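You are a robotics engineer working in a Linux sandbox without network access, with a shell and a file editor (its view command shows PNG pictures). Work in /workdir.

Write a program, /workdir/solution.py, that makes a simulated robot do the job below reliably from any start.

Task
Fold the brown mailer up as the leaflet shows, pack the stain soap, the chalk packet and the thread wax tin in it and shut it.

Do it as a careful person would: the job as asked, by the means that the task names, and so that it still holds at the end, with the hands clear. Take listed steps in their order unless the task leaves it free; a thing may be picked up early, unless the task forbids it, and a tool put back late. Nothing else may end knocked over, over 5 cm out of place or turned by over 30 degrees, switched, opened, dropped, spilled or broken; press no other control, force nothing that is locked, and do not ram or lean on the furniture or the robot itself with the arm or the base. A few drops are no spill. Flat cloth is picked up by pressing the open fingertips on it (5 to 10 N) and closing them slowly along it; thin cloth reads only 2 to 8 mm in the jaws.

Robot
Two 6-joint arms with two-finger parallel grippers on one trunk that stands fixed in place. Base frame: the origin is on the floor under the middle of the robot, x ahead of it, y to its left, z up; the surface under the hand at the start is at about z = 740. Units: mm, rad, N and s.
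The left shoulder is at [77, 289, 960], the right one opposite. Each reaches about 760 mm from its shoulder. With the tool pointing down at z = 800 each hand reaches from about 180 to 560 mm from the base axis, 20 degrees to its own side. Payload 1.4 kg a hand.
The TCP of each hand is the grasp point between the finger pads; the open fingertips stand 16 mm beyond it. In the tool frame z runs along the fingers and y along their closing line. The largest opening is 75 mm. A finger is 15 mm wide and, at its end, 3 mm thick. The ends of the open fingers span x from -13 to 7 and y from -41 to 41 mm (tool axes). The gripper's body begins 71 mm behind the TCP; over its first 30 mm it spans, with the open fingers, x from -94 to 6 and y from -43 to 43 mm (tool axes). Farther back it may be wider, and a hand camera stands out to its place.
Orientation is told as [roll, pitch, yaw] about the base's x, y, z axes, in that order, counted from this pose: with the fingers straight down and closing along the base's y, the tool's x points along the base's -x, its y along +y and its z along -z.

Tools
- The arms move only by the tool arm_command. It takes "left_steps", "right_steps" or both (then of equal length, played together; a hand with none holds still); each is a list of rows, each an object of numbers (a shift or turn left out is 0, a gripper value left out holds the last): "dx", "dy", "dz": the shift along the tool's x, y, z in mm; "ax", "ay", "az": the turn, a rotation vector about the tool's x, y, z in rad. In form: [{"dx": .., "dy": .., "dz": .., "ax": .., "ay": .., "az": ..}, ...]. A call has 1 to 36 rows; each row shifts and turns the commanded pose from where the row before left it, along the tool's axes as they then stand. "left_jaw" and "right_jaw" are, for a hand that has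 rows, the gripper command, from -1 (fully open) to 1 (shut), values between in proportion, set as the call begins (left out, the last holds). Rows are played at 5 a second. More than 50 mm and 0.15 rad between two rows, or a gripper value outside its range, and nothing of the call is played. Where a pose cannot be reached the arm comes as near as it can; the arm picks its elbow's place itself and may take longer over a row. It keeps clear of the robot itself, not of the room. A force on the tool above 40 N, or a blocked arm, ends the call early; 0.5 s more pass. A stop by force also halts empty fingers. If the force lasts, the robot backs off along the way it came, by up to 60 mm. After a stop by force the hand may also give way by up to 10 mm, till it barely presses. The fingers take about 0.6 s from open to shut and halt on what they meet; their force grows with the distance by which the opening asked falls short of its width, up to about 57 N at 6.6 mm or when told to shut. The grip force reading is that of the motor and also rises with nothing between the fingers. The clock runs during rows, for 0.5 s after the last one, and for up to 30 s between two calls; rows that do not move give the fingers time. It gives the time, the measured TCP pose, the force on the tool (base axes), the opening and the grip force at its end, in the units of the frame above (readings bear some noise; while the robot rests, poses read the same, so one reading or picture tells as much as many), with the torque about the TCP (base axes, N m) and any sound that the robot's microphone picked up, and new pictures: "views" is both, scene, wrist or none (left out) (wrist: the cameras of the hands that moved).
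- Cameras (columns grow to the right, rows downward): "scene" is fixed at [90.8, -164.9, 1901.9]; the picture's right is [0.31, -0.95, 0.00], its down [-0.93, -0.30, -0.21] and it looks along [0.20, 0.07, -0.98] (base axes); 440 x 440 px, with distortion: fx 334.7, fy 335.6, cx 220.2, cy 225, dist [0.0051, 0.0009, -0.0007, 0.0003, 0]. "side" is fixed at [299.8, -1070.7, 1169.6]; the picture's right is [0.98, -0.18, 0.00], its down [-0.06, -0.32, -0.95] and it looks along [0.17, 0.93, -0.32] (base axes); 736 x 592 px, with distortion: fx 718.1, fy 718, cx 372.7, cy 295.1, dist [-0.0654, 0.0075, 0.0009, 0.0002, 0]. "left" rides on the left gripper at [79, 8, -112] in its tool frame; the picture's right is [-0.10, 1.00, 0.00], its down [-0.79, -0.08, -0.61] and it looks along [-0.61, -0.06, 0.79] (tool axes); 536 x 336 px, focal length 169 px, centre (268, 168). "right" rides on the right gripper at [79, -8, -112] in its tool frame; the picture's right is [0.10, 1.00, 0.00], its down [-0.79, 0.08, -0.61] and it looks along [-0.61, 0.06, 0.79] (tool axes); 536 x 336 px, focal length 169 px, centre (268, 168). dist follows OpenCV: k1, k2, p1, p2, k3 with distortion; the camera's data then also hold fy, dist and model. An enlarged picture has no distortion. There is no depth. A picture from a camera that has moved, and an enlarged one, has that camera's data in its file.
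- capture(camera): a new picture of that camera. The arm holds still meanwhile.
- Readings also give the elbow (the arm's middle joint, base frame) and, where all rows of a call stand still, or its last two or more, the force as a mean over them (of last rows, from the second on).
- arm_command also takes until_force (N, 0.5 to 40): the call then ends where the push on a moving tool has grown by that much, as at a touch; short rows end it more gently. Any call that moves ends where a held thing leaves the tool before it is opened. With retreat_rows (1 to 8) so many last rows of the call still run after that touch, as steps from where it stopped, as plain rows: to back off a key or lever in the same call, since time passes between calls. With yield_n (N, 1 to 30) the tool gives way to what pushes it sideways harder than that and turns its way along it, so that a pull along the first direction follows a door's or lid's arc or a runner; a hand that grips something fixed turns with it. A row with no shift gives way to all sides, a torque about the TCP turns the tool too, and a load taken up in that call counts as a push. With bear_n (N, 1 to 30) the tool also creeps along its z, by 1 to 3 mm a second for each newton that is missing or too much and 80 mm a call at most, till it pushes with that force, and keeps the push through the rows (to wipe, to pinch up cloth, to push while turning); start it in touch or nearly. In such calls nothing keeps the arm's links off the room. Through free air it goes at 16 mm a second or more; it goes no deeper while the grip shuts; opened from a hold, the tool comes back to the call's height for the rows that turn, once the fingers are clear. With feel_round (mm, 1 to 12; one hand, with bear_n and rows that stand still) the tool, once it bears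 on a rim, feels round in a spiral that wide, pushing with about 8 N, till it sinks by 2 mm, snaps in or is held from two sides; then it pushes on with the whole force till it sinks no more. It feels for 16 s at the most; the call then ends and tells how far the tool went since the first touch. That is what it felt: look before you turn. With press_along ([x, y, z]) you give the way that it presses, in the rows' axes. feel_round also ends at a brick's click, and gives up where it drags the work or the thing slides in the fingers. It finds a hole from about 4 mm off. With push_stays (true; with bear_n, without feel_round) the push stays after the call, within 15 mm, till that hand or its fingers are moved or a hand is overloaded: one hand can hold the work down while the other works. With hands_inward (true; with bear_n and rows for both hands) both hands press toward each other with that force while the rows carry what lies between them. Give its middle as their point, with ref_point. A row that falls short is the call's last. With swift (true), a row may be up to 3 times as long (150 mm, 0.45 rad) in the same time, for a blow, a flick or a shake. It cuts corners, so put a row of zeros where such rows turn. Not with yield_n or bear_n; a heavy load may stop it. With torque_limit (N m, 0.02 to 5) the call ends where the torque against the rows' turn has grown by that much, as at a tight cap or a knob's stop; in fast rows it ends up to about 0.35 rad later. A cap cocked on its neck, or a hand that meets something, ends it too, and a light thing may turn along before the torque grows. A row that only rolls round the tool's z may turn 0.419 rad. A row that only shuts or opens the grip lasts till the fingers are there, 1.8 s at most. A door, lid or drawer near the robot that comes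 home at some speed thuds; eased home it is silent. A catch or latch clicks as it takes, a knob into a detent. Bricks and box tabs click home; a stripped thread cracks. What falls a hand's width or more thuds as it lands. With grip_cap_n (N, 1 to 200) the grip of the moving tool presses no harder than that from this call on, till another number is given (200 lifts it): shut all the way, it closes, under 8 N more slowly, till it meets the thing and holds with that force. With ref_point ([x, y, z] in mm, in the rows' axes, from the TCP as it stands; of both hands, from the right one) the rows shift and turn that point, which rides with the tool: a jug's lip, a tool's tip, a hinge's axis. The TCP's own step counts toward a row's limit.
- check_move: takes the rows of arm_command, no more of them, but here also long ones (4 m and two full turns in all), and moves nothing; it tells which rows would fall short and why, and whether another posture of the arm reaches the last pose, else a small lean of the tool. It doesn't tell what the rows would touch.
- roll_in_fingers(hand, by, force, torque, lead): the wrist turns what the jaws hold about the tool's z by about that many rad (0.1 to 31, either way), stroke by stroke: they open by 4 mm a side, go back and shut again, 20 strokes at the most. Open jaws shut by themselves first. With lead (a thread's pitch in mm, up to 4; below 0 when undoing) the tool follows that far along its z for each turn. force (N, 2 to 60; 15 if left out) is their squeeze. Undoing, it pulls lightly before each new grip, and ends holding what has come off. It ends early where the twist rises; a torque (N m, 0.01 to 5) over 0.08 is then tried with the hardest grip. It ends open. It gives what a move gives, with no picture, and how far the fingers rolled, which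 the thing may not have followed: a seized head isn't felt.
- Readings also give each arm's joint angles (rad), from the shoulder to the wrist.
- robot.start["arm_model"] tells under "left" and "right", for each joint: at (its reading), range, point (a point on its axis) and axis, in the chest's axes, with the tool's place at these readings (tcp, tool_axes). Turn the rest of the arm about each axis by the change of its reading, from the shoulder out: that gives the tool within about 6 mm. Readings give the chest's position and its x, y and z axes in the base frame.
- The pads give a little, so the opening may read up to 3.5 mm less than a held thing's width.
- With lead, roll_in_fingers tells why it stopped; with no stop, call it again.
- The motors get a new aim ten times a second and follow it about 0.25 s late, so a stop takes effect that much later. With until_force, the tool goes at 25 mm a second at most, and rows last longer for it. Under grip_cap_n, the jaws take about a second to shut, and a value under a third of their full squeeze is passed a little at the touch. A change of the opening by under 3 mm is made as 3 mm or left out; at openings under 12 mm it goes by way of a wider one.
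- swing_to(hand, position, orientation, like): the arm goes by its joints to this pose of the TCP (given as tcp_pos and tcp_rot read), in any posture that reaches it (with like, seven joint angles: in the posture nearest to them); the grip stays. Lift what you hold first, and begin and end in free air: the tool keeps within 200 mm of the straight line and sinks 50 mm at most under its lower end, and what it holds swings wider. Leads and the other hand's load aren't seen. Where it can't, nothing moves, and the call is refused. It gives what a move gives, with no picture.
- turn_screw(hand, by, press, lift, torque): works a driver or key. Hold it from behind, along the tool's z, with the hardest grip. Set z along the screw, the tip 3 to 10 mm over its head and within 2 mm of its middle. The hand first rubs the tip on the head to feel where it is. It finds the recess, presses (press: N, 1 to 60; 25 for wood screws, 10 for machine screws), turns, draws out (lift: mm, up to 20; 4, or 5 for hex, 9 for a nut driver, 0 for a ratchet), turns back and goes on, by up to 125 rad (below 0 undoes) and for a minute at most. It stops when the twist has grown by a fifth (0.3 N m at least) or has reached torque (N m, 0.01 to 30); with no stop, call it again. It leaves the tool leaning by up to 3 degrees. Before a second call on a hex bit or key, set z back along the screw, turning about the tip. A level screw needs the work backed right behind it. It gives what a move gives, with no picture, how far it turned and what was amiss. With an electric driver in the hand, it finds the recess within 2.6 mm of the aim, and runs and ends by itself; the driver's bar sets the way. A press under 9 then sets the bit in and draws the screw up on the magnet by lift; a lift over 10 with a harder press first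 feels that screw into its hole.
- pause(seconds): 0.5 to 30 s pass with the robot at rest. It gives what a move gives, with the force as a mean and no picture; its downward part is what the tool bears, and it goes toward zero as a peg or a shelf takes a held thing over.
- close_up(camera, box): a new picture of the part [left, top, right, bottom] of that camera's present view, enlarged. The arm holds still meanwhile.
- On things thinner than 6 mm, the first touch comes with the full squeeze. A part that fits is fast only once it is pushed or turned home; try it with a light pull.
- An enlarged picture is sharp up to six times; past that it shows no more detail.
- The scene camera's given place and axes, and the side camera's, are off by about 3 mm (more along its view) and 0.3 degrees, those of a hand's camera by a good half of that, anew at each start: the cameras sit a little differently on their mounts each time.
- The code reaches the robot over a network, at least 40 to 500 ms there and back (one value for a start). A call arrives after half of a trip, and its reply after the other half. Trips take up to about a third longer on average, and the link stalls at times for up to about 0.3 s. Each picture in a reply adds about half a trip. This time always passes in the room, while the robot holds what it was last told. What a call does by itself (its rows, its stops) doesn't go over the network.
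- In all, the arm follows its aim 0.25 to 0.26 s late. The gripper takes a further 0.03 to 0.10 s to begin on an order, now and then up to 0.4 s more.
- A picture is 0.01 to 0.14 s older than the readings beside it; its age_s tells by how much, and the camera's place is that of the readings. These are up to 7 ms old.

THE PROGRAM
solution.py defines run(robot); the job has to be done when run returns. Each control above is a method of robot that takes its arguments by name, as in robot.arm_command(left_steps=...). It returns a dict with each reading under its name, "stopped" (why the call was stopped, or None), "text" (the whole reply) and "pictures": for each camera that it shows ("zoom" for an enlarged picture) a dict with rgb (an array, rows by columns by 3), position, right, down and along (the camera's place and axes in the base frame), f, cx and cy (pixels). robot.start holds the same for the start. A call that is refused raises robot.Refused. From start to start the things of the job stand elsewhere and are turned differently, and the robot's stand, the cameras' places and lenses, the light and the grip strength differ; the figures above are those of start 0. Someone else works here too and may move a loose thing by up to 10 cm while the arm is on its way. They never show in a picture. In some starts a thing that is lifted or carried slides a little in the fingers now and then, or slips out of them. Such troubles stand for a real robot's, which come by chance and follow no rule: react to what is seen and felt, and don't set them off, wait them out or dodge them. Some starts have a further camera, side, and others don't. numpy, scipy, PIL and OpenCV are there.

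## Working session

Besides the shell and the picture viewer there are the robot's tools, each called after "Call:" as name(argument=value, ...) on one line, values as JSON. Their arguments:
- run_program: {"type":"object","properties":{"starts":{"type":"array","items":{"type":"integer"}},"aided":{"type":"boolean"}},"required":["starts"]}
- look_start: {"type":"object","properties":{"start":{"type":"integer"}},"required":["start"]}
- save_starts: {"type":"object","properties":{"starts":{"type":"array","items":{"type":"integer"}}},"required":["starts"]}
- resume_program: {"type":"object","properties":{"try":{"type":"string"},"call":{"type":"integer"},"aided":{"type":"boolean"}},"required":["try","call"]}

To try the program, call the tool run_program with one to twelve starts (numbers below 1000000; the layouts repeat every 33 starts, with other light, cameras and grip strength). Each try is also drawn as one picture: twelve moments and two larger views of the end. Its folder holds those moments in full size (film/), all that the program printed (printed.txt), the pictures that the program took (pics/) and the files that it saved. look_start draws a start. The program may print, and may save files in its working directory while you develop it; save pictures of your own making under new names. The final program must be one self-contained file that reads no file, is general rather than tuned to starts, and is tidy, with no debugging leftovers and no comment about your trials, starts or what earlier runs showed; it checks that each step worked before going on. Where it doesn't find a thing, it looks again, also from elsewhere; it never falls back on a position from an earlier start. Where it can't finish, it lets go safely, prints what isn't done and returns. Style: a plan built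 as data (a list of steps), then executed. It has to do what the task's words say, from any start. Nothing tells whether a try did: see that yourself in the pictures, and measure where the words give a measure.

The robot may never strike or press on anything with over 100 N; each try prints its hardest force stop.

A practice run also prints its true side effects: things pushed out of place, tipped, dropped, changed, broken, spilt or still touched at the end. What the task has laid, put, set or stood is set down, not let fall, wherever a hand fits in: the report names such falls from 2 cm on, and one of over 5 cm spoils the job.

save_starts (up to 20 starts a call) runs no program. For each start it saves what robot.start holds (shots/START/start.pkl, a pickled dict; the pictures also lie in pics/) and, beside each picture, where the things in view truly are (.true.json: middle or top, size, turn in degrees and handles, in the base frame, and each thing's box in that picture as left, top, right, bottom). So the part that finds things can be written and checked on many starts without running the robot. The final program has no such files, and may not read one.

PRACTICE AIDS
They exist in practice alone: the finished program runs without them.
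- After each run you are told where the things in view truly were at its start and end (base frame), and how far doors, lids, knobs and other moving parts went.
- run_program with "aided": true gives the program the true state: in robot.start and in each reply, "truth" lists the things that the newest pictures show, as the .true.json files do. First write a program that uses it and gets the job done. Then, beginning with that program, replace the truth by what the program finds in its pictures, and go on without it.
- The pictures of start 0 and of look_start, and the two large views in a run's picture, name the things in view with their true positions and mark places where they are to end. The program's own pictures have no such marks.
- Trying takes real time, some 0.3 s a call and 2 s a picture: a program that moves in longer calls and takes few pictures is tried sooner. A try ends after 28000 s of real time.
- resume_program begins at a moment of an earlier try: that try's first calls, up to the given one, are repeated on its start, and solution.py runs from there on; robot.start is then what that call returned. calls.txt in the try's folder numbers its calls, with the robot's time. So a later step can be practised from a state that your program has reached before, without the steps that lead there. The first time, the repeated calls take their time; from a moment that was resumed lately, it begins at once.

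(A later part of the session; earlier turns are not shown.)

```bash
cd /workdir; ls; wc -l src/*; cat src/10_base.py src/20_mailer.py src/25_items.py
```

```text
build.py
dry.py
drys.sh
exp
last.sh
lg.sh
mont.py
old
pics
runs
shots
sm.sh
solution.py
src
start0
tools
v
  102 src/10_base.py
   79 src/20_mailer.py
   21 src/25_items.py
  189 src/30_vision.py
   60 src/32_shape.py
   64 src/35_find.py
  303 src/40_arm.py
  322 src/50_job.py
  182 src/60_items.py
  355 src/70_fold.py
   26 src/80_plan.py
   32 src/90_run.py
 1735 total
"""Folds a roll-end mailer from its flat blank, packs three things in it and shuts it.

Units are mm, N and degrees; joint angles and rotation vectors are in rad.
"""
import re
from collections import namedtuple
from itertools import product

import cv2
import numpy as np
from scipy.optimize import least_squares

TABLE = 740.0
HANDS = ("left", "right")
CAMERAS = ("scene", *HANDS)
X, Y, Z = np.eye(3)


class Failed(Exception):
    """A step could not be done."""


# ---------------------------------------------------------------- geometry

def vec(*v):
    return np.array(v, float)


def unit(v):
    return np.asarray(v, float) / np.linalg.norm(v)


def rot(v):
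    """Rotation matrix of a rotation vector."""
    return cv2.Rodrigues(np.asarray(v, float))[0]


def rotvec(m):
    v = vec(m[2, 1] - m[1, 2], m[0, 2] - m[2, 0], m[1, 0] - m[0, 1]) / 2
    s, c = np.linalg.norm(v), (np.trace(m) - 1) / 2
    if c < -0.99:
        return cv2.Rodrigues(m)[0].ravel()
    return v if s < 1e-9 else v / s * np.arctan2(s, c)


def turn(axis, degrees):
    return rot(np.asarray(axis, float) * np.radians(degrees))


def wrap(degrees):
    return (degrees + 180) % 360 - 180


class Pose:
    """A rigid placement: position p and rotation r."""

    def __init__(self, p=(0, 0, 0), r=np.eye(3)):
        self.p, self.r = np.array(p, float), np.array(r, float)

    def __mul__(self, other):
        return Pose(self.p + self.r @ other.p, self.r @ other.r)

    def __call__(self, points):
        return np.asarray(points, float) @ self.r.T + self.p

    def inverse(self):
        return Pose(-self.r.T @ self.p, self.r.T)

    def shifted(self, by):
        return Pose(self.p + by, self.r)

    def nudged(self, twist):
        return Pose(self.p + twist[:3], rot(twist[3:]) @ self.r)

    def twist_to(self, other):
        return np.r_[other.p - self.p, rotvec(other.r @ self.r.T)]

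    @property
    def yaw(self):
        return azimuth(self.r[:, 0])


def hinge(point, axis, degrees):
    r = turn(axis, degrees)
    return Pose(point - r @ point, r)


def on_table(x, y, yaw):
    return Pose((x, y, TABLE), turn(Z, yaw))


def azimuth(v):
    return np.degrees(np.arctan2(v[1], v[0]))


def spaced(first, last, step):
    """Evenly spaced values from first to last, at most a step apart."""
    return np.linspace(first, last, max(1, int(np.ceil(abs(last - first) / step))) + 1)


def cuboid(low, high):
    return np.array(list(product(*zip(low, high))), float)


# ---------------------------------------------------------------- the mailer
# Its frame lies on the table under the middle of the floor panel: x runs to
# the right side wall, y to the back wall. Outlines are those of the flat blank.

CARD = 3.0


def _mirrored(outline):
    return [(-x, y) for x, y in outline[::-1]]


def _panels():
    """name -> (parent, point on the crease, axis of folding up, outline)"""
    front = [(0, -119.6), (5.5, -121), (9.7, -125.3), (11, -130.5), (100.2, -130.5), (100.2, -61.5)]
    tuck = [(87.4, 250), (87.4, 291.5), (85.8, 299.6), (80.6, 307), (73.8, 311.4), (65.7, 313)]
    ear = [(100.2, 64.9), (153.5, 64.9), (157.4, 68.7), (157.4, 112.7), (132, 126.5), (100.2, 128.3)]
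    panels = {
        "floor": (None, None, None, [(103.3, -61.5), (103.3, 61.5), (-103.3, 61.5), (-103.3, -61.5)]),
        "front": ("floor", (0, -61.5), -X, front + _mirrored(front[1:])),
        "back": ("floor", (0, 61.5), X, [(100.2, 61.5), (100.2, 130.6), (-100.2, 130.6), (-100.2, 61.5)]),
        "lid": ("back", (0, 130.6), X, [(92.6, 130.6), (92.6, 250), (-92.6, 250), (-92.6, 130.6)]),
        "tuck": ("lid", (0, 250), X, tuck + _mirrored(tuck)),
    }
    sided = {
        "front ear": ("front", 100, [(x, -y) for x, y in ear[::-1]]),
        "back ear": ("back", 100, ear),
        "wing": ("lid", 92.3, [(92.6, 133.7), (101, 134.8), (111, 138.3), (121, 145), (133, 157),
                               (143, 169.4), (151.9, 183.8), (151.9, 222.4), (92.6, 243.8)]),
        "outer": ("floor", 103.3, [(103.3, -62.8), (172.4, -62.8), (172.4, 62.8), (103.3, 62.8)]),
        "top": ("{} outer", 172.4, [(172.4, -59), (179.2, -58.8), (179.2, 58.8), (172.4, 59)]),
        "inner": ("{} top", 179.2, [(179.2, -58.8), (246, -55.7), (246, -44.3), (249, -42), (249, -22.5),
                                    (246, -20.2), (246, 20.2), (249, 22.5), (249, 42), (246, 44.3),
                                    (246, 55.7), (179.2, 58.8)]),
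    }
    for side, sign in (("left", -1), ("right", 1)):
        for name, (parent, x, outline) in sided.items():
            panels[f"{side} {name}"] = (parent.format(side), (sign * x, 0), -sign * Y,
                                        outline if sign > 0 else _mirrored(outline))
    return panels


PANELS = _panels()


def panel_poses(base, angles):
    """Where each panel's part of the flat blank lies with the creases at these angles."""
    poses = {"floor": base}
    for name, (parent, point, axis, _) in PANELS.items():
        if parent:
            poses[name] = poses[parent] * hinge(vec(*point, CARD / 2), axis, angles.get(name, 0))
    return poses


def rim_samples(outline, spacing):
    """Points along a counter-clockwise outline, with their outward normals."""
    points, normals = [], []
    for a, b in zip(outline, outline[1:] + outline[:1]):
        a, b = vec(*a, 0), vec(*b, 0)
        length = np.linalg.norm(b - a)
        if length > 6:
            n = max(1, int(length / spacing))
            along = (b - a) / length
            points += [a + along * (1.5 + (length - 3) * (i + 0.5) / n) for i in range(n)]
            normals += [np.cross(along, Z)] * n
    return np.array(points).reshape(-1, 3), np.array(normals).reshape(-1, 3)


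def _blank_rim():
    polygons = [np.array(p[3], np.float32) for p in PANELS.values()]
    samples = [rim_samples(p[3], 4) for p in PANELS.values()]
    points, normals = (np.concatenate(s) for s in zip(*samples))
    free = [all(cv2.pointPolygonTest(g, tuple(p[:2]), False) < 0 for g in polygons)
            for p in points + 5 * normals]
    return points[free] + CARD * Z, normals[free]


BLANK_RIM = _blank_rim()


# ---------------------------------------------------------------- the things to pack
# A thing's frame lies under its middle with x along its length. Colours are ranges of the log ratios of red and
# of blue to green. It is set down at `spot` in the mailer's frame, by a hand that leans and rolls clear of the walls.

Item = namedtuple("Item", "name length width height red blue spot lean roll")

SOAP = Item("stain soap", 72, 46, 18, (-0.34, 0.0), (-1.0, -0.33), (-55, 4), 30, 18)
CHALK = Item("chalk packet", 56, 50, 17, (-1.5, -0.2), (0.22, 1.5), (3, -16), 21, 0)
TIN = Item("thread wax tin", 52, 52, 17, (0.55, 2.5), (-0.5, 0.3), (57, 24), 38, -20)
ITEMS = (SOAP, CHALK, TIN)


def gap_to(item, pose, points):
    """How far points lie outside a thing's footprint."""
    d = np.abs(pose.inverse()(points)[..., :2])
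    if item.length == item.width:
        return np.linalg.norm(d, axis=-1) - item.width / 2
    d = d - vec(item.length, item.width) / 2
    return np.linalg.norm(np.maximum(d, 0), axis=-1) + np.minimum(d.max(-1), 0)
```

```bash
cd /workdir; cat src/40_arm.py src/50_job.py
```

```text
# ---------------------------------------------------------------- the arms

TIP = Pose((0, 0, 16))
DOWN = np.diag([-1.0, 1.0, -1.0])
JOINTS = [0, 1, 3, 4, 5, 6]


class Arm:
    """One arm's kinematics, its calibration and what it was last told.

    Poses are those of the point between the fingertips.
    """

    PLAY = np.radians([0.23, 0.07, 0.03, 0.05, 0.09, 0.07])
    SAG = np.radians([0, 0.04, 0.05, 0.6, 1.05, 0])
    STIFFNESS = vec(80, 80, 80, 10, 10, 10)
    BIAS = np.radians([0, -0.4, -0.1, -0.2, 0, 0])
    # joint zeros, base shift, base tilt, camera shift, camera turn, extra sag
    SPREAD = np.r_[0.02, 0.02, 0.02, 0.04, 0.04, 0.04, 12, 8, 5, 0.01, 0.025, [1.7] * 3, [0.004] * 3, 0.001, 0.005]

    def __init__(self, name, start):
        self.name = name
        model = start["arm_model"][name]
        self.zero = np.array(model["at"])[JOINTS]
        self.low, self.high = np.array(model["range"])[JOINTS].T
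        chest = Pose(start["chest position"], np.array(start["chest axes"]).T)
        self.points = chest(np.array(model["point"])[JOINTS])
        self.axes = np.array([unit(chest.r @ a) for a in np.array(model["axis"])[JOINTS]])
        u, _, v = np.linalg.svd(np.array(model["tool_axes"]).T)
        self.home = chest * Pose(model["tcp"], u @ v) * TIP
        self.errors = np.zeros(len(self.SPREAD))
        self.sightings = []
        self.read(start)
        self.mount = self.nominal(self.q).inverse() * View(start["pictures"][name]).pose
        self.stand()

    def stand(self):
        """Take the arm as it stands for what it is told."""
        self.aim, self.sent = self.q.copy(), self.q.copy()
        self.way, self.trim, self.push = np.zeros((3, 6))
        self.goal = self.pose()

    def read(self, reply):
        self.q = np.array(reply[self.name + "_joint angles"])[JOINTS]
        self.width = reply[self.name + "_grip_width"]
        self.force = np.array(reply[self.name + "_wrist_force"])

    def chain(self, q):
        """The tip's pose, and the joints' points and axes."""
        p, r, points, axes = np.zeros(3), np.eye(3), [], []
        for point, axis, angle in zip(self.points, self.axes, q - self.zero):
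            o, a = p + r @ point, r @ axis
            step = rot(a * angle)
            p, r = o + step @ (p - o), step @ r
            points.append(o)
            axes.append(a)
        return Pose(p, r) * self.home, np.array(points), np.array(axes)

    def nominal(self, q):
        return self.chain(q)[0]

    def weight(self, q):
        """The torque of the arm's own weight on each joint."""
        tip, points, axes = self.chain(q)
        masses = np.array([(points[1] + points[2]) / 2, (points[2] + points[3]) / 2, points[4], tip((-40, 0, -126))])
        carried = np.array([[0, 0, 0, 0], [1.2, 1, 0.7, 0.8], [0, 1, 0.7, 0.8], [0, 0, 0.7, 0.8],
                            [0, 0, 0, 0.8], [0, 0, 0, 0.8]])
        levers = carried @ masses - carried.sum(1)[:, None] * points
        return -0.00981 * (levers[:, 1] * axes[:, 0] - levers[:, 0] * axes[:, 1])

    def true(self, q, play=0, errors=None, weight=None):
        """Where the tip really is at these readings."""
        e = self.errors if errors is None else errors
        weight = self.weight(q) if weight is None else weight
        sag = (self.SAG + vec(0, e[17], 0, e[18], 0, 0)) * weight
        tip = self.nominal(q + e[:6] + sag - self.PLAY * play)
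        tilt = rot(vec(e[9], e[10], 0))
        return Pose(self.points[0] + e[6:9] + tilt @ (tip.p - self.points[0]), tilt @ tip.r)

    def play(self):
        return np.clip((self.sent - self.q) / vec(0.004, 0.01, 0.01, 0.01, 0.01, 0.01), -1, 1)

    def strain(self):
        """The torque that each joint surely puts on the world, beyond its friction."""
        lag, drag = self.sent - self.q - self.BIAS, self.drag(self.q)
        return self.STIFFNESS * (lag - np.clip(lag, -drag, drag))

    def pose(self):
        return self.true(self.q, self.play(), weight=self.weight(self.q) - self.strain())

    def torques(self, q, push):
        return self.jacobian(q).T @ push / 1000

    def bearable(self, q, push):
        """As much of a push as leaves no joint so far behind its command that the arm counts as blocked."""
        return push / max(1, (np.abs(self.torques(q, push)) / self.STIFFNESS + self.drag(q)).max() / 0.155)

    def lens(self, errors=None):
        e = self.errors if errors is None else errors
        return self.mount.nudged(e[11:17])

    def jacobian(self, q):
        tip, points, axes = self.chain(q)
        return np.vstack([np.cross(axes, tip.p - points).T, axes.T])

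    def solve(self, pose, q, push=np.zeros(6), margin=0.07):
        """The readings near q at which the tip is at this pose, or None."""
        for _ in range(25):
            miss = self.true(q, weight=self.weight(q) - self.torques(q, push)).twist_to(pose)
            if np.abs(miss[:3]).max() < 0.05 and np.abs(miss[3:]).max() < 3e-4:
                return q if (q > self.low + margin).all() and (q < self.high - margin).all() and q[2] > 0.35 else None
            step = np.linalg.lstsq(self.jacobian(q), miss, rcond=None)[0]
            q = q + step * min(1, 0.4 / np.abs(step).max())
        return None

    def slack(self, pose):
        """How many degrees the joints stay off their limits at this pose; below zero where the hand cannot go."""
        q = self.solve(pose, self.zero)
        x, _, z = pose([(87, 0, -136), (-44, 0, -100), (-44, 0, -212)]).T
        if q is None or (np.hypot(np.maximum(x - 135, 0), np.maximum(np.abs(z - 900) - 25, 0)) < (50, 75, 65)).any():
            return -1
        return np.degrees(min((q - self.low).min(), (self.high - q).min(), q[2] - 0.25))

    def drag(self, q):
        """By how much each joint trails its command for friction."""
        return np.radians([0.25, np.clip(0.175 * self.weight(q)[1] - 0.3, 0.5, 2), 0.9, 0.8, 0.85, 0.85])

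    def command(self):
        """The joint command that brings the arm to rest at its aim."""
        spring = self.torques(self.aim, self.push) / self.STIFFNESS
        return self.aim + self.drag(self.aim) * self.way + self.trim + self.BIAS + spring

    def learn(self, lens, information):
        """Refit the calibration with one more measured pose of the hand's camera."""
        spread = 0.3 * np.linalg.inv(information) + np.diag(np.repeat((0.5, 0.0015), 3) ** 2)
        self.sightings.append((self.q, self.play(), self.weight(self.q), lens,
                               np.linalg.cholesky(np.linalg.inv(spread)).T))

        def misses(scaled):
            e = scaled * self.SPREAD
            return np.concatenate([scaled] + [w @ (self.true(q, play, e, weight) * self.lens(e)).twist_to(seen)
                                              for q, play, weight, seen, w in self.sightings])

        fit = least_squares(misses, self.errors / self.SPREAD, loss="soft_l1", f_scale=2, max_nfev=12)
        self.errors = fit.x * self.SPREAD
        self.goal = self.true(self.aim)


def between(start, waypoints, step, angle):
    """Poses from start through the waypoints, at most step mm and angle rad apart."""
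    poses = []
    for goal in waypoints:
        twist = start.twist_to(goal)
        n = max(1, int(np.ceil(max(np.linalg.norm(twist[:3]) / step, np.linalg.norm(twist[3:]) / angle) - 1e-6)))
        poses += [start.nudged(twist * (i + 1) / n) for i in range(n)]
        start = goal
    return poses


class Waypoint(namedtuple("Waypoint", "pose wrench")):
    """A pose of the fingertips, and the force and torque (N mm) that they are to put on the world there."""

    def __new__(cls, pose, force=(0, 0, 0), torque=(0, 0, 0)):
        return super().__new__(cls, pose, np.r_[force, torque].astype(float))

    def shifted(self, by):
        return Waypoint(self.pose.shifted(by))


class Body:
    """Moves the two arms and takes pictures."""

    def __init__(self, robot):
        self.robot = robot
        self.arms = {h: Arm(h, robot.start) for h in HANDS}
        self.lenses = {camera: View(robot.start["pictures"][camera]) for camera in CAMERAS}
        self.overhead = self.lenses["scene"].pose
        self.clicks = 0

    def call(self, control, **arguments):
        reply = getattr(self.robot, control)(**arguments)
        self.clicks += str(reply.get("heard")).count("click")
        return reply

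    def play(self, commands, jaws=None, rest=0, **options):
        """Send joint commands, one list for each hand that moves, as rows."""
        n = max(len(c) for c in commands.values()) + rest
        commands = {h: c + c[-1:] * (n - len(c)) for h, c in commands.items()}
        tracks = {h: [self.arms[h].nominal(q) * TIP.inverse() for q in [self.arms[h].sent] + c] for h, c in commands.items()}
        rows, sources, passed = {h: [] for h in commands}, [], {h: [self.arms[h].sent] for h in commands}
        for i in range(n):
            parts = max(len(between(t[i], [t[i + 1]], 48, 0.145)) for t in tracks.values())
            sources += [i] * parts
            for h, t in tracks.items():
                poses = [t[i].nudged(t[i].twist_to(t[i + 1]) * k / parts) for k in range(parts + 1)]
                passed[h] += list(np.linspace(passed[h][-1], commands[h][i], parts + 1)[1:])
                for a, b in zip(poses, poses[1:]):
                    step = a.inverse() * b
                    rows[h].append(dict(zip(("dx", "dy", "dz", "ax", "ay", "az"),
                                            np.r_[step.p, rotvec(step.r)].tolist())))
        grips = {h + "_jaw": float(np.clip(1 - opening / 37.5, -1, 1)) for h, opening in (jaws or {}).items()}
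        for i in range(0, len(sources), 36):
            reply = self.call("arm_command", **{h + "_steps": r[i:i + 36] for h, r in rows.items()}, **grips, **options)
            for arm in self.arms.values():
                arm.read(reply)
            let_go = re.search(r"row (\d+).*held thing left", reply["stopped"] or "")
            short = re.search(r"(left|right) hand out of reach.*?row (\d+).*?short by ([\d.]+)", reply["text"])
            if let_go:
                told, done = {h: [arm.sent] for h, arm in self.arms.items()}, sources[min(i + int(let_go[1]), len(sources)) - 1]
                for arm in self.arms.values():
                    arm.sent = arm.q.copy()
                return self.play({**told, **{h: c[done:] for h, c in commands.items()}}, jaws, 1, **options)
            if reply["stopped"]:
                for arm in self.arms.values():
                    arm.stand()
                raise Failed(f"an arm was {reply['stopped'].split(';')[0]}")
            if short:
                row = i + int(short[2])
                for h in commands:
                    length = np.linalg.norm([rows[h][row - 1][axis] for axis in ("dx", "dy", "dz")])
                    missing = min(1, float(short[3]) / (length + 0.1)) * (h == short[1])
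                    self.arms[h].stand()
                    self.arms[h].sent = passed[h][row] + missing * (passed[h][row - 1] - passed[h][row])
                raise Failed(f"the {short[1]} hand has come to the end of its reach")
        for h, c in commands.items():
            self.arms[h].sent = c[-1]

    def drive(self, plans, **options):
        """Play each hand's list of (joint angles, pose, wrench)."""
        commands = {h: [] for h in plans}
        for h, plan in plans.items():
            arm = self.arms[h]
            for q, arm.goal, arm.push in plan:
                arm.way = np.clip(arm.way + (q - arm.aim) / 0.004, -1, 1)
                arm.trim = arm.trim * np.exp(-np.abs(q - arm.aim).max() / 0.9)
                arm.aim = q
                commands[h].append(arm.command())
        self.play(commands, **options)

    def travel(self, ways, **options):
        """Take each hand by its joints through poses in free air."""
        plans = {}
        for h, waypoints in ways.items():
            arm, plans[h] = self.arms[h], []
            q = arm.aim
            for goal, _ in waypoints:
                end = arm.solve(goal, arm.zero)
                if end is None:
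                    raise Failed(f"the {h} hand cannot reach {goal.p.round()}")
                n = int(np.abs(end - q).max() / 0.1) + 1
                plans[h] += [(q + (end - q) * t, goal, np.zeros(6)) for t in np.arange(1, n + 1) / n]
                q = end
        self.drive(plans, **options)

    def move(self, ways, step=25, **options):
        """Take each hand straight from waypoint to waypoint."""
        plans = {}
        for h, waypoints in ways.items():
            arm, plans[h] = self.arms[h], []
            q, pose, push = arm.aim, arm.goal, arm.push
            for goal, force in waypoints:
                twist = pose.twist_to(goal)
                n = int(np.ceil(max(np.linalg.norm(twist[:3]) / step, np.linalg.norm(twist[3:]) / 0.1,
                                    np.linalg.norm((force - push)[:3]) / 3, 1e-3)))
                for t in np.arange(1, n + 1) / n:
                    wrench = arm.bearable(q, push + (force - push) * t)
                    q = arm.solve(pose.nudged(twist * t), q, wrench)
                    if q is None:
                        raise Failed(f"the {h} hand cannot reach {goal.p.round()}")
                    plans[h].append((q, pose.nudged(twist * t), wrench))
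                pose, push = goal, force
        self.drive(plans, **options)

    def follow(self, hand, waypoints, step=10, gain=0.7, most=3, **options):
        """Take a hand through its waypoints, making up at each for what it missed, with at most so many newtons."""
        arm = self.arms[hand]
        for waypoint in waypoints:
            self.move({hand: [waypoint]}, step, **options)
            lag = np.linalg.solve(arm.jacobian(arm.q), arm.pose().twist_to(arm.goal))
            limit = most * vec(0.5, 0.5, 0.4, 0.25, 0.2, 0.06) / arm.STIFFNESS + arm.drag(arm.aim)
            arm.trim = np.clip(arm.trim + gain * lag, -limit, limit)

    def grip(self, hand, opening, rest=3, **options):
        self.play({hand: [self.arms[hand].sent]}, {hand: opening}, rest, **options)

    def camera(self, name):
        return self.overhead if name == "scene" else self.arms[name].pose() * self.arms[name].lens()

    def view(self, camera, points=None):
        """A new picture: the whole of it, or an enlarged part that holds these points."""
        if points is None:
            reply, name = self.call("capture", camera=camera), camera
        else:
            whole = self.lenses[camera]
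            uv, size = whole.project(points, self.camera(camera)), vec(*whole.rgb.shape[1::-1])
            low, high = np.clip(uv.min(0), 0, size), np.clip(uv.max(0), 0, size)
            half = np.maximum((high - low) / 2, size / 12)
            middle = np.clip((low + high) / 2, half, size - half)
            box = np.r_[middle - half, middle + half].astype(int).tolist()
            reply, name = self.call("close_up", camera=camera, box=box), "zoom"
        return View(reply["pictures"][name], self.camera(camera))
< truncated lines 304-330 >
... towards an azimuth; the left hand's is the mirror image."""
    return pointing(side(hand) * outward, backward, turn(Z, camera) @ X * (side(hand), 1, 1))


def from_shoulder(hand, points):
    return np.asarray(points)[..., :2] - (60, -300 * side(hand))


def natural(hand, point):
    """The pose in which a hand reaches a point most easily."""
    out = from_shoulder(hand, point)
    return Pose(point, facing(azimuth(out), max(20, (np.linalg.norm(out) - 440) / 4.5), azimuth(out)))


def along(value, table):
    """Interpolates the row of a table whose first column has this value."""
    table = np.array(table, float)
    return [np.interp(value, table[:, 0], column) for column in table.T[1:]]


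# ---------------------------------------------------------------- where the mailer goes

MIDDLE = vec(0, 55, 0)


def _press_spots():
    polygons = [np.array(p[3], np.float32) for p in PANELS.values()]
    return np.array([(x, y, CARD) for x in range(-225, 226, 15) for y in range(-112, 300, 15)
                     if max(cv2.pointPolygonTest(g, (x, y), True) for g in polygons) > 8
                     and np.linalg.norm(BLANK_RIM[0] - (x, y, CARD), axis=1).min() > 28])


PRESS_SPOTS = _press_spots()


def slide_path(start, goal, turning):
    """Poses of the blank while it turns about its middle and that middle goes straight."""
    a, b = start(MIDDLE), goal(MIDDLE)
    n = int(max(abs(turning) / 4, np.linalg.norm(b - a) / 10)) + 1
    return [on_table(*(a + (b - a) * t)[:2], start.yaw + turning * t) * Pose(-MIDDLE) for t in np.arange(n + 1) / n]


def crowding(table, poses):
    """A cost that grows as the flat blank comes near other things."""
    rims = np.array([pose(BLANK_RIM[0][::4]) for pose in poses])
    return (np.maximum(0, 40 - table.room(rims).min(1)) ** 2).sum()


def raising_place(table):
    """Where the blank lies while its front and back walls are raised: askew, so that each hand reaches one of them."""
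    x = np.clip(table.low[0] + 80, 378, 400)
    places = {(dx, dy): on_table(x - dx, dy - 20, -28) for dx, dy in product((0, 10), range(0, 81, 10))}
    return places[min(places, key=lambda d: np.hypot(*d) + crowding(table, [places[d]]))]


def working_place(table):
    """Where the mailer stands for the rest of the job: square in front of the robot."""
    return on_table(np.interp(table.low[0], (150, 200, 310, 350), (375, 395, 395, 425)), 0, -90)


def plan_slide(table, start, goal):
    """The blank's best path from start to goal, straight or by way of a place with room to turn."""
    short = wrap(goal.yaw - start.yaw)
    paths = []
    for turning in [short] + [short - 360 * np.sign(short)] * int(abs(short) > 100):
        paths.append(slide_path(start, goal, turning))
        for x, y, share in product(range(0, 81, 40), range(-40, 121, 40), (0, 0.5)):
            via = on_table(max(350, table.low[0] + 110) + x, y, start.yaw + share * turning) * Pose(-MIDDLE)
            paths.append(slide_path(start, via, share * turning) + slide_path(via, goal, (1 - share) * turning)[1:])
    return min(paths, key=lambda path: crowding(table, path) + 30 * len(path))


# ---------------------------------------------------------------- the job

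def sight_pose(hand, x, y, z, yaw, lean, towards):
    """A pose given for the left hand; the right hand's is the mirror image."""
    s = -side(hand)
    return Pose((x, s * y, z), facing(s * yaw, lean, s * towards))


WATCH = (280, 250, 1040, -45, 35, -45)
ASIDE = (180, 520, 970, 30, 5, 30)


class Work:
    """What is known of the scene, and the moves that all steps share. Points are in the mailer's frame."""

    def __init__(self, robot):
        self.body = Body(robot)
        self.arms = self.body.arms
        self.box, self.table = None, None
        self.shape = dict.fromkeys(PANELS, 0)
        self.places, self.latched = {}, set()

    def park(self, sight=WATCH, hands=HANDS):
        poses = {h: sight_pose(h, *sight) for h in hands}
        ways = {h: [Waypoint(pose)] for h, pose in poses.items() if np.linalg.norm(self.arms[h].goal.p - pose.p) > 15}
        if ways:
            self.body.travel(ways, jaws=dict.fromkeys(ways, 75), rest=1)

    def around(self, margin, flat=()):
        """Points that enclose the mailer, also if some of its creases should be flat."""
        points = [corners(name, pose, 0) for shape in (self.shape, {**self.shape, **dict.fromkeys(flat, 0)})
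                  for name, pose in panel_poses(self.box, shape).items()]
        return (np.concatenate(points)[:, None] + cuboid((-margin, -margin, 0), (margin, margin, 0))).reshape(-1, 3)

    def look(self, *creases):
        """Find the mailer and measure these creases, and those of its walls and lid that may have given way."""
        watched = ("lid",) if self.latched else ("front", "back", "lid")
        loose = [name for name in PANELS if name in creases or name in watched and self.shape[name]]
        for sight, margin in ((WATCH, 45), (WATCH, 100), (ASIDE, 200)):
            self.park(sight)
            self.views = [self.body.view("scene", self.around(margin, creases))]
            found, share = search_mailer(self.views[0], self.box, self.shape, 44, margin + 90)
            if share > 0.5:
                moved, self.box = np.linalg.norm(found.p - self.box.p), found
                if moved < margin:
                    break
        else:
            raise Failed("the mailer is not to be seen")
        self.box = fit_mailer(self.views[0], self.box, self.shape, loose)
        if loose:
            self.park()
            self.views += [self.body.view(hand, self.around(25, creases)) for hand in HANDS]
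            witnesses = [Witness(view, self.box) for view in self.views]
            for _ in range(3):
                self.shape, before = fit_creases(witnesses, self.box, self.shape, loose), self.box
                self.box = fit_mailer(self.views[0], before, self.shape, loose)
                if np.abs(self.box(BLANK_RIM[0]) - before(BLANK_RIM[0])).max() < 2:
                    break

    def tip(self, point, r, finger=(0, 0, 0), force=(0, 0, 0)):
        """The waypoint that puts a point of the fingers at a point with a force."""
        pose, force = self.box * Pose(point, r) * Pose(-np.asarray(finger)), self.box.r @ force
        return Waypoint(pose, force, np.cross(pose.r @ finger, force))

    def panel(self, name, angles={}):
        return panel_poses(Pose(), {**self.shape, **angles})[name]

    def against(self, name, spot, angles, r, finger=(0, 0, 0), across=0, inward=0):
        """The waypoint that pushes a spot of a panel's outer face, across the panel and towards its crease."""
        pose = self.panel(name, angles)
        point = pose(spot)
        point[2] = max(point[2], 0)
        return self.tip(point, r, finger, pose.r @ (across * Z + inward * np.cross(PANELS[name][2], Z)))

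    def where(self, hand, finger=(0, 0, 0)):
        return self.box.inverse()(self.arms[hand].pose()(finger))

    def hold(self, hand, point, r, force=22):
        """Press a flat panel on the table with shut fingertips."""
        point = vec(*point, CARD)
        self.body.travel({hand: [self.tip(point - 90 * r[:, 2] + 30 * Z, r)]}, jaws={hand: 0})
        self.body.move({hand: [self.tip(point + 20 * Z, r), self.tip(point + 4 * Z, r),
                               self.tip(point, r, force=-force * Z)]}, step=15)

    def on_front(self, hand, angle, force=0, back=0):
        """The waypoint at which the fingers stand astride the front wall and press it on the table."""
        r = leaning(hand, -24, 90 - angle, 0)
        return self.tip(self.panel("front", {"front": angle})((58 * side(hand), -104, 1.5)) - back * r[:, 2], r, force=-force * Z)

    def pinch_front(self, hand, force):
        """Take the front wall between the fingers, set it upright and press the mailer on the table by it."""
        gate = self.on_front(hand, 87).shifted(self.box.r @ (120 * side(hand), -15, 110))
        self.body.travel({hand: [gate, self.on_front(hand, 87, back=70)]}, jaws={hand: 44})
        self.body.follow(hand, [self.on_front(hand, 87, back=back) for back in (40, 15, 0)])
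        self.body.grip(hand, 0)
        if not 0.8 < self.arms[hand].width < 6:
            raise Failed("the front wall is not between the fingers")
        self.body.move({hand: [self.on_front(hand, 87, force)]})
        self.shape["front"] = 87

    def withdraw(self, hand, by=90, opening=None):
        """Take the load off, open the fingers if told to, and draw back along them."""
        rest = Waypoint(self.arms[hand].goal)
        if opening:
            self.body.move({hand: [rest]}, step=5)
            self.body.grip(hand, opening, grip_cap_n=200)
        self.body.move({hand: [rest, rest.shifted(12 * Z), rest.shifted(12 * Z - by * rest.pose.r[:, 2])]}, rest=2)

    def let_go(self):
        """After a trouble: take the load off both hands, free the fingers and draw them back."""
        for hand in sorted(HANDS, key=lambda h: np.linalg.norm(self.arms[h].push[:3])):
            arm = self.arms[hand]
            if arm.goal.p[2] < TABLE + 200:
                try:
                    self.withdraw(hand, 70, min(75, arm.width + 25) if 0.8 < arm.width else None)
                except (Failed, self.body.robot.Refused) as trouble:
                    print(f"The {hand} hand does not draw back freely: {trouble}.")

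    def catch(self, hand, edge, inward, r, finger):
        """Set a fingertip on the table outside a flat panel's edge and slide it in; whether it met the edge."""
        edge = vec(*edge, 0)
        for gap in (5, 8, 11):
            start = edge - gap * inward
            self.body.move({hand: [self.tip(start + 25 * Z, r, finger), self.tip(start + 8 * Z, r, finger)]}, step=15)
            self.body.move({hand: [self.tip(start, r, finger), self.tip(start, r, finger, -4 * Z)]}, step=3)
            landed = self.where(hand, finger)
            goal = landed + inward * ((edge - landed) @ inward)
            self.body.move({hand: [self.tip(landed, r, finger, 1.5 * inward - 4 * Z),
                                   self.tip(goal, r, finger, 3 * inward - 4 * Z),
                                   self.tip(goal, r, finger, 5 * inward - 4 * Z)]}, step=2, rest=1)
            caught = self.where(hand, finger)
            if (edge - landed) @ inward > -1 and (caught - edge) @ inward < 6 and caught[2] - landed[2] < 2:
                return True
            self.body.move({hand: [self.tip(caught - 12 * inward + 3 * Z, r, finger)]})
        return False


# ---- getting ready

SIGHTS = [(330, 200, 900, 0, 10, -30), (360, 120, 830, -70, 10, -60), (300, 90, 850, -120, 25, -90),
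          (400, 60, 820, 20, 35, 0), (380, 0, 830, -40, 35, -100), (280, 60, 820, 40, 5, 0),
          (380, 180, 810, -20, 25, -120)]
CLOSE_SIGHTS = [(400, 150, 800, -10, 45, -85), (400, 20, 810, 80, 25, -40), (440, 90, 830, -90, 30, -30),
                (360, 60, 800, -25, 45, -35), WATCH]


def survey(work):
    """Find the blank and the table, and correct the overhead camera's pose by the blank."""
    work.park(ASIDE)
    whole = work.body.view("scene")
    rough, share = search_mailer(whole, on_table(450, 0, 0), work.shape, 180, 300)
    if share < 0.5:
        raise Failed("the blank is not in the picture")
    view = work.body.view("scene", rough(cuboid((-270, -150, 0), (270, 330, 0))))
    given = view.pose = work.body.lenses["scene"].pose
    fit_to_blank(view, rough, 12)
    seen = given * view.pose.inverse() * rough
    middle = seen(MIDDLE)
    middle = given.p + (middle - given.p) * (TABLE - given.p[2]) / (middle[2] - given.p[2])
    work.box = on_table(*middle[:2], seen.yaw) * Pose(-MIDDLE)
    view.pose = given
    fit_to_blank(view, work.box, 5, (4, 0.005))
    whole.pose = work.body.overhead = view.pose
    work.table = Table(whole, work.box)
    found = {item: find_item(whole, item, work.table.low, work.table.high, tolerance=16) for item in ITEMS}
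    work.places = {item: pose for item, pose in found.items() if pose}


def calibrate(work, hand, sights):
    """Learn where a hand truly is from its camera's pictures of the flat blank."""
    arm, before = work.arms[hand], work.box
    known, errors = list(arm.sightings), arm.errors
    for pose in [sight_pose(hand, *sight) for sight in sights]:
        if arm.solve(pose, arm.zero) is None:
            continue
        work.body.travel({hand: [Waypoint(pose)]}, rest=2)
        view = work.body.view(hand)
        agree, information = fit_to_blank(view, work.box, 25 if len(arm.sightings) < 3 else 12)
        if agree > 50:
            arm.learn(view.pose, information)
    work.look()
    if np.abs(work.box(BLANK_RIM[0]) - before(BLANK_RIM[0])).max() > 5:
        arm.sightings, arm.errors = known, errors
        raise Failed("the blank moved while it served as the reference")
    if len(arm.sightings) < 3:
        raise Failed(f"the {hand} hand's camera does not see the blank")


def slide_stroke(work, path):
    """Press on the flat blank with both hands and take it as far along a path as they reach."""
    tracks = np.array([pose(PRESS_SPOTS) for pose in path])
    room = {}
    for h in HANDS:
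        out = np.linalg.norm(from_shoulder(h, tracks), axis=-1)
        room[h] = np.minimum.reduce([590 - out, out - 250, tracks[..., 0] - max(work.table.low[0] + 25, 300),
                                     150 - np.linalg.norm(tracks - tracks[0], axis=-1)])
    apart = np.linalg.norm(PRESS_SPOTS[:, None] - PRESS_SPOTS, axis=-1) - 200
    across = tracks[:, :, None, 1] - tracks[:, None, :, 1] - 180
    margin = np.minimum(np.minimum(room["left"][:, :, None], room["right"][:, None]), np.minimum(apart, across))
    margin = np.minimum.accumulate(margin)
    last = int((margin.max((1, 2)) >= 0).sum()) - 1
    if last < 1:
        raise Failed("the blank is out of reach")
    ways = {h: tracks[:last + 1, i] for h, i in zip(HANDS, np.unravel_index(margin[last].argmax(), apart.shape))}

    def at(hand, point, height=0, force=(0, 0, 0)):
        return Waypoint(natural(hand, point).shifted(height * Z), force)

    work.body.travel({h: [at(h, w[0], 60)] for h, w in ways.items()}, jaws=dict.fromkeys(HANDS, 0))
    work.body.move({h: [at(h, w[0], 10), at(h, w[0], 0, -10 * Z)] for h, w in ways.items()}, step=12)
    work.body.move({h: [at(h, p, 0, 5 * unit(d) - 10 * Z) for p, d in zip(w, np.gradient(w, axis=0))]
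                    for h, w in ways.items()}, step=40)
    work.body.move({h: [at(h, w[-1], 0, -8 * Z), at(h, w[-1], 5), at(h, w[-1], 60)] for h, w in ways.items()})
    work.box = path[last]


def slide_blank(work):
    goal = raising_place(work.table)
    for _ in range(12):
        if np.linalg.norm(work.box.p - goal.p) < 15 and abs(wrap(work.box.yaw - goal.yaw)) < 4:
            return
        slide_stroke(work, plan_slide(work.table, work.box, goal))
        work.look()
    raise Failed("the blank does not slide into place")
```

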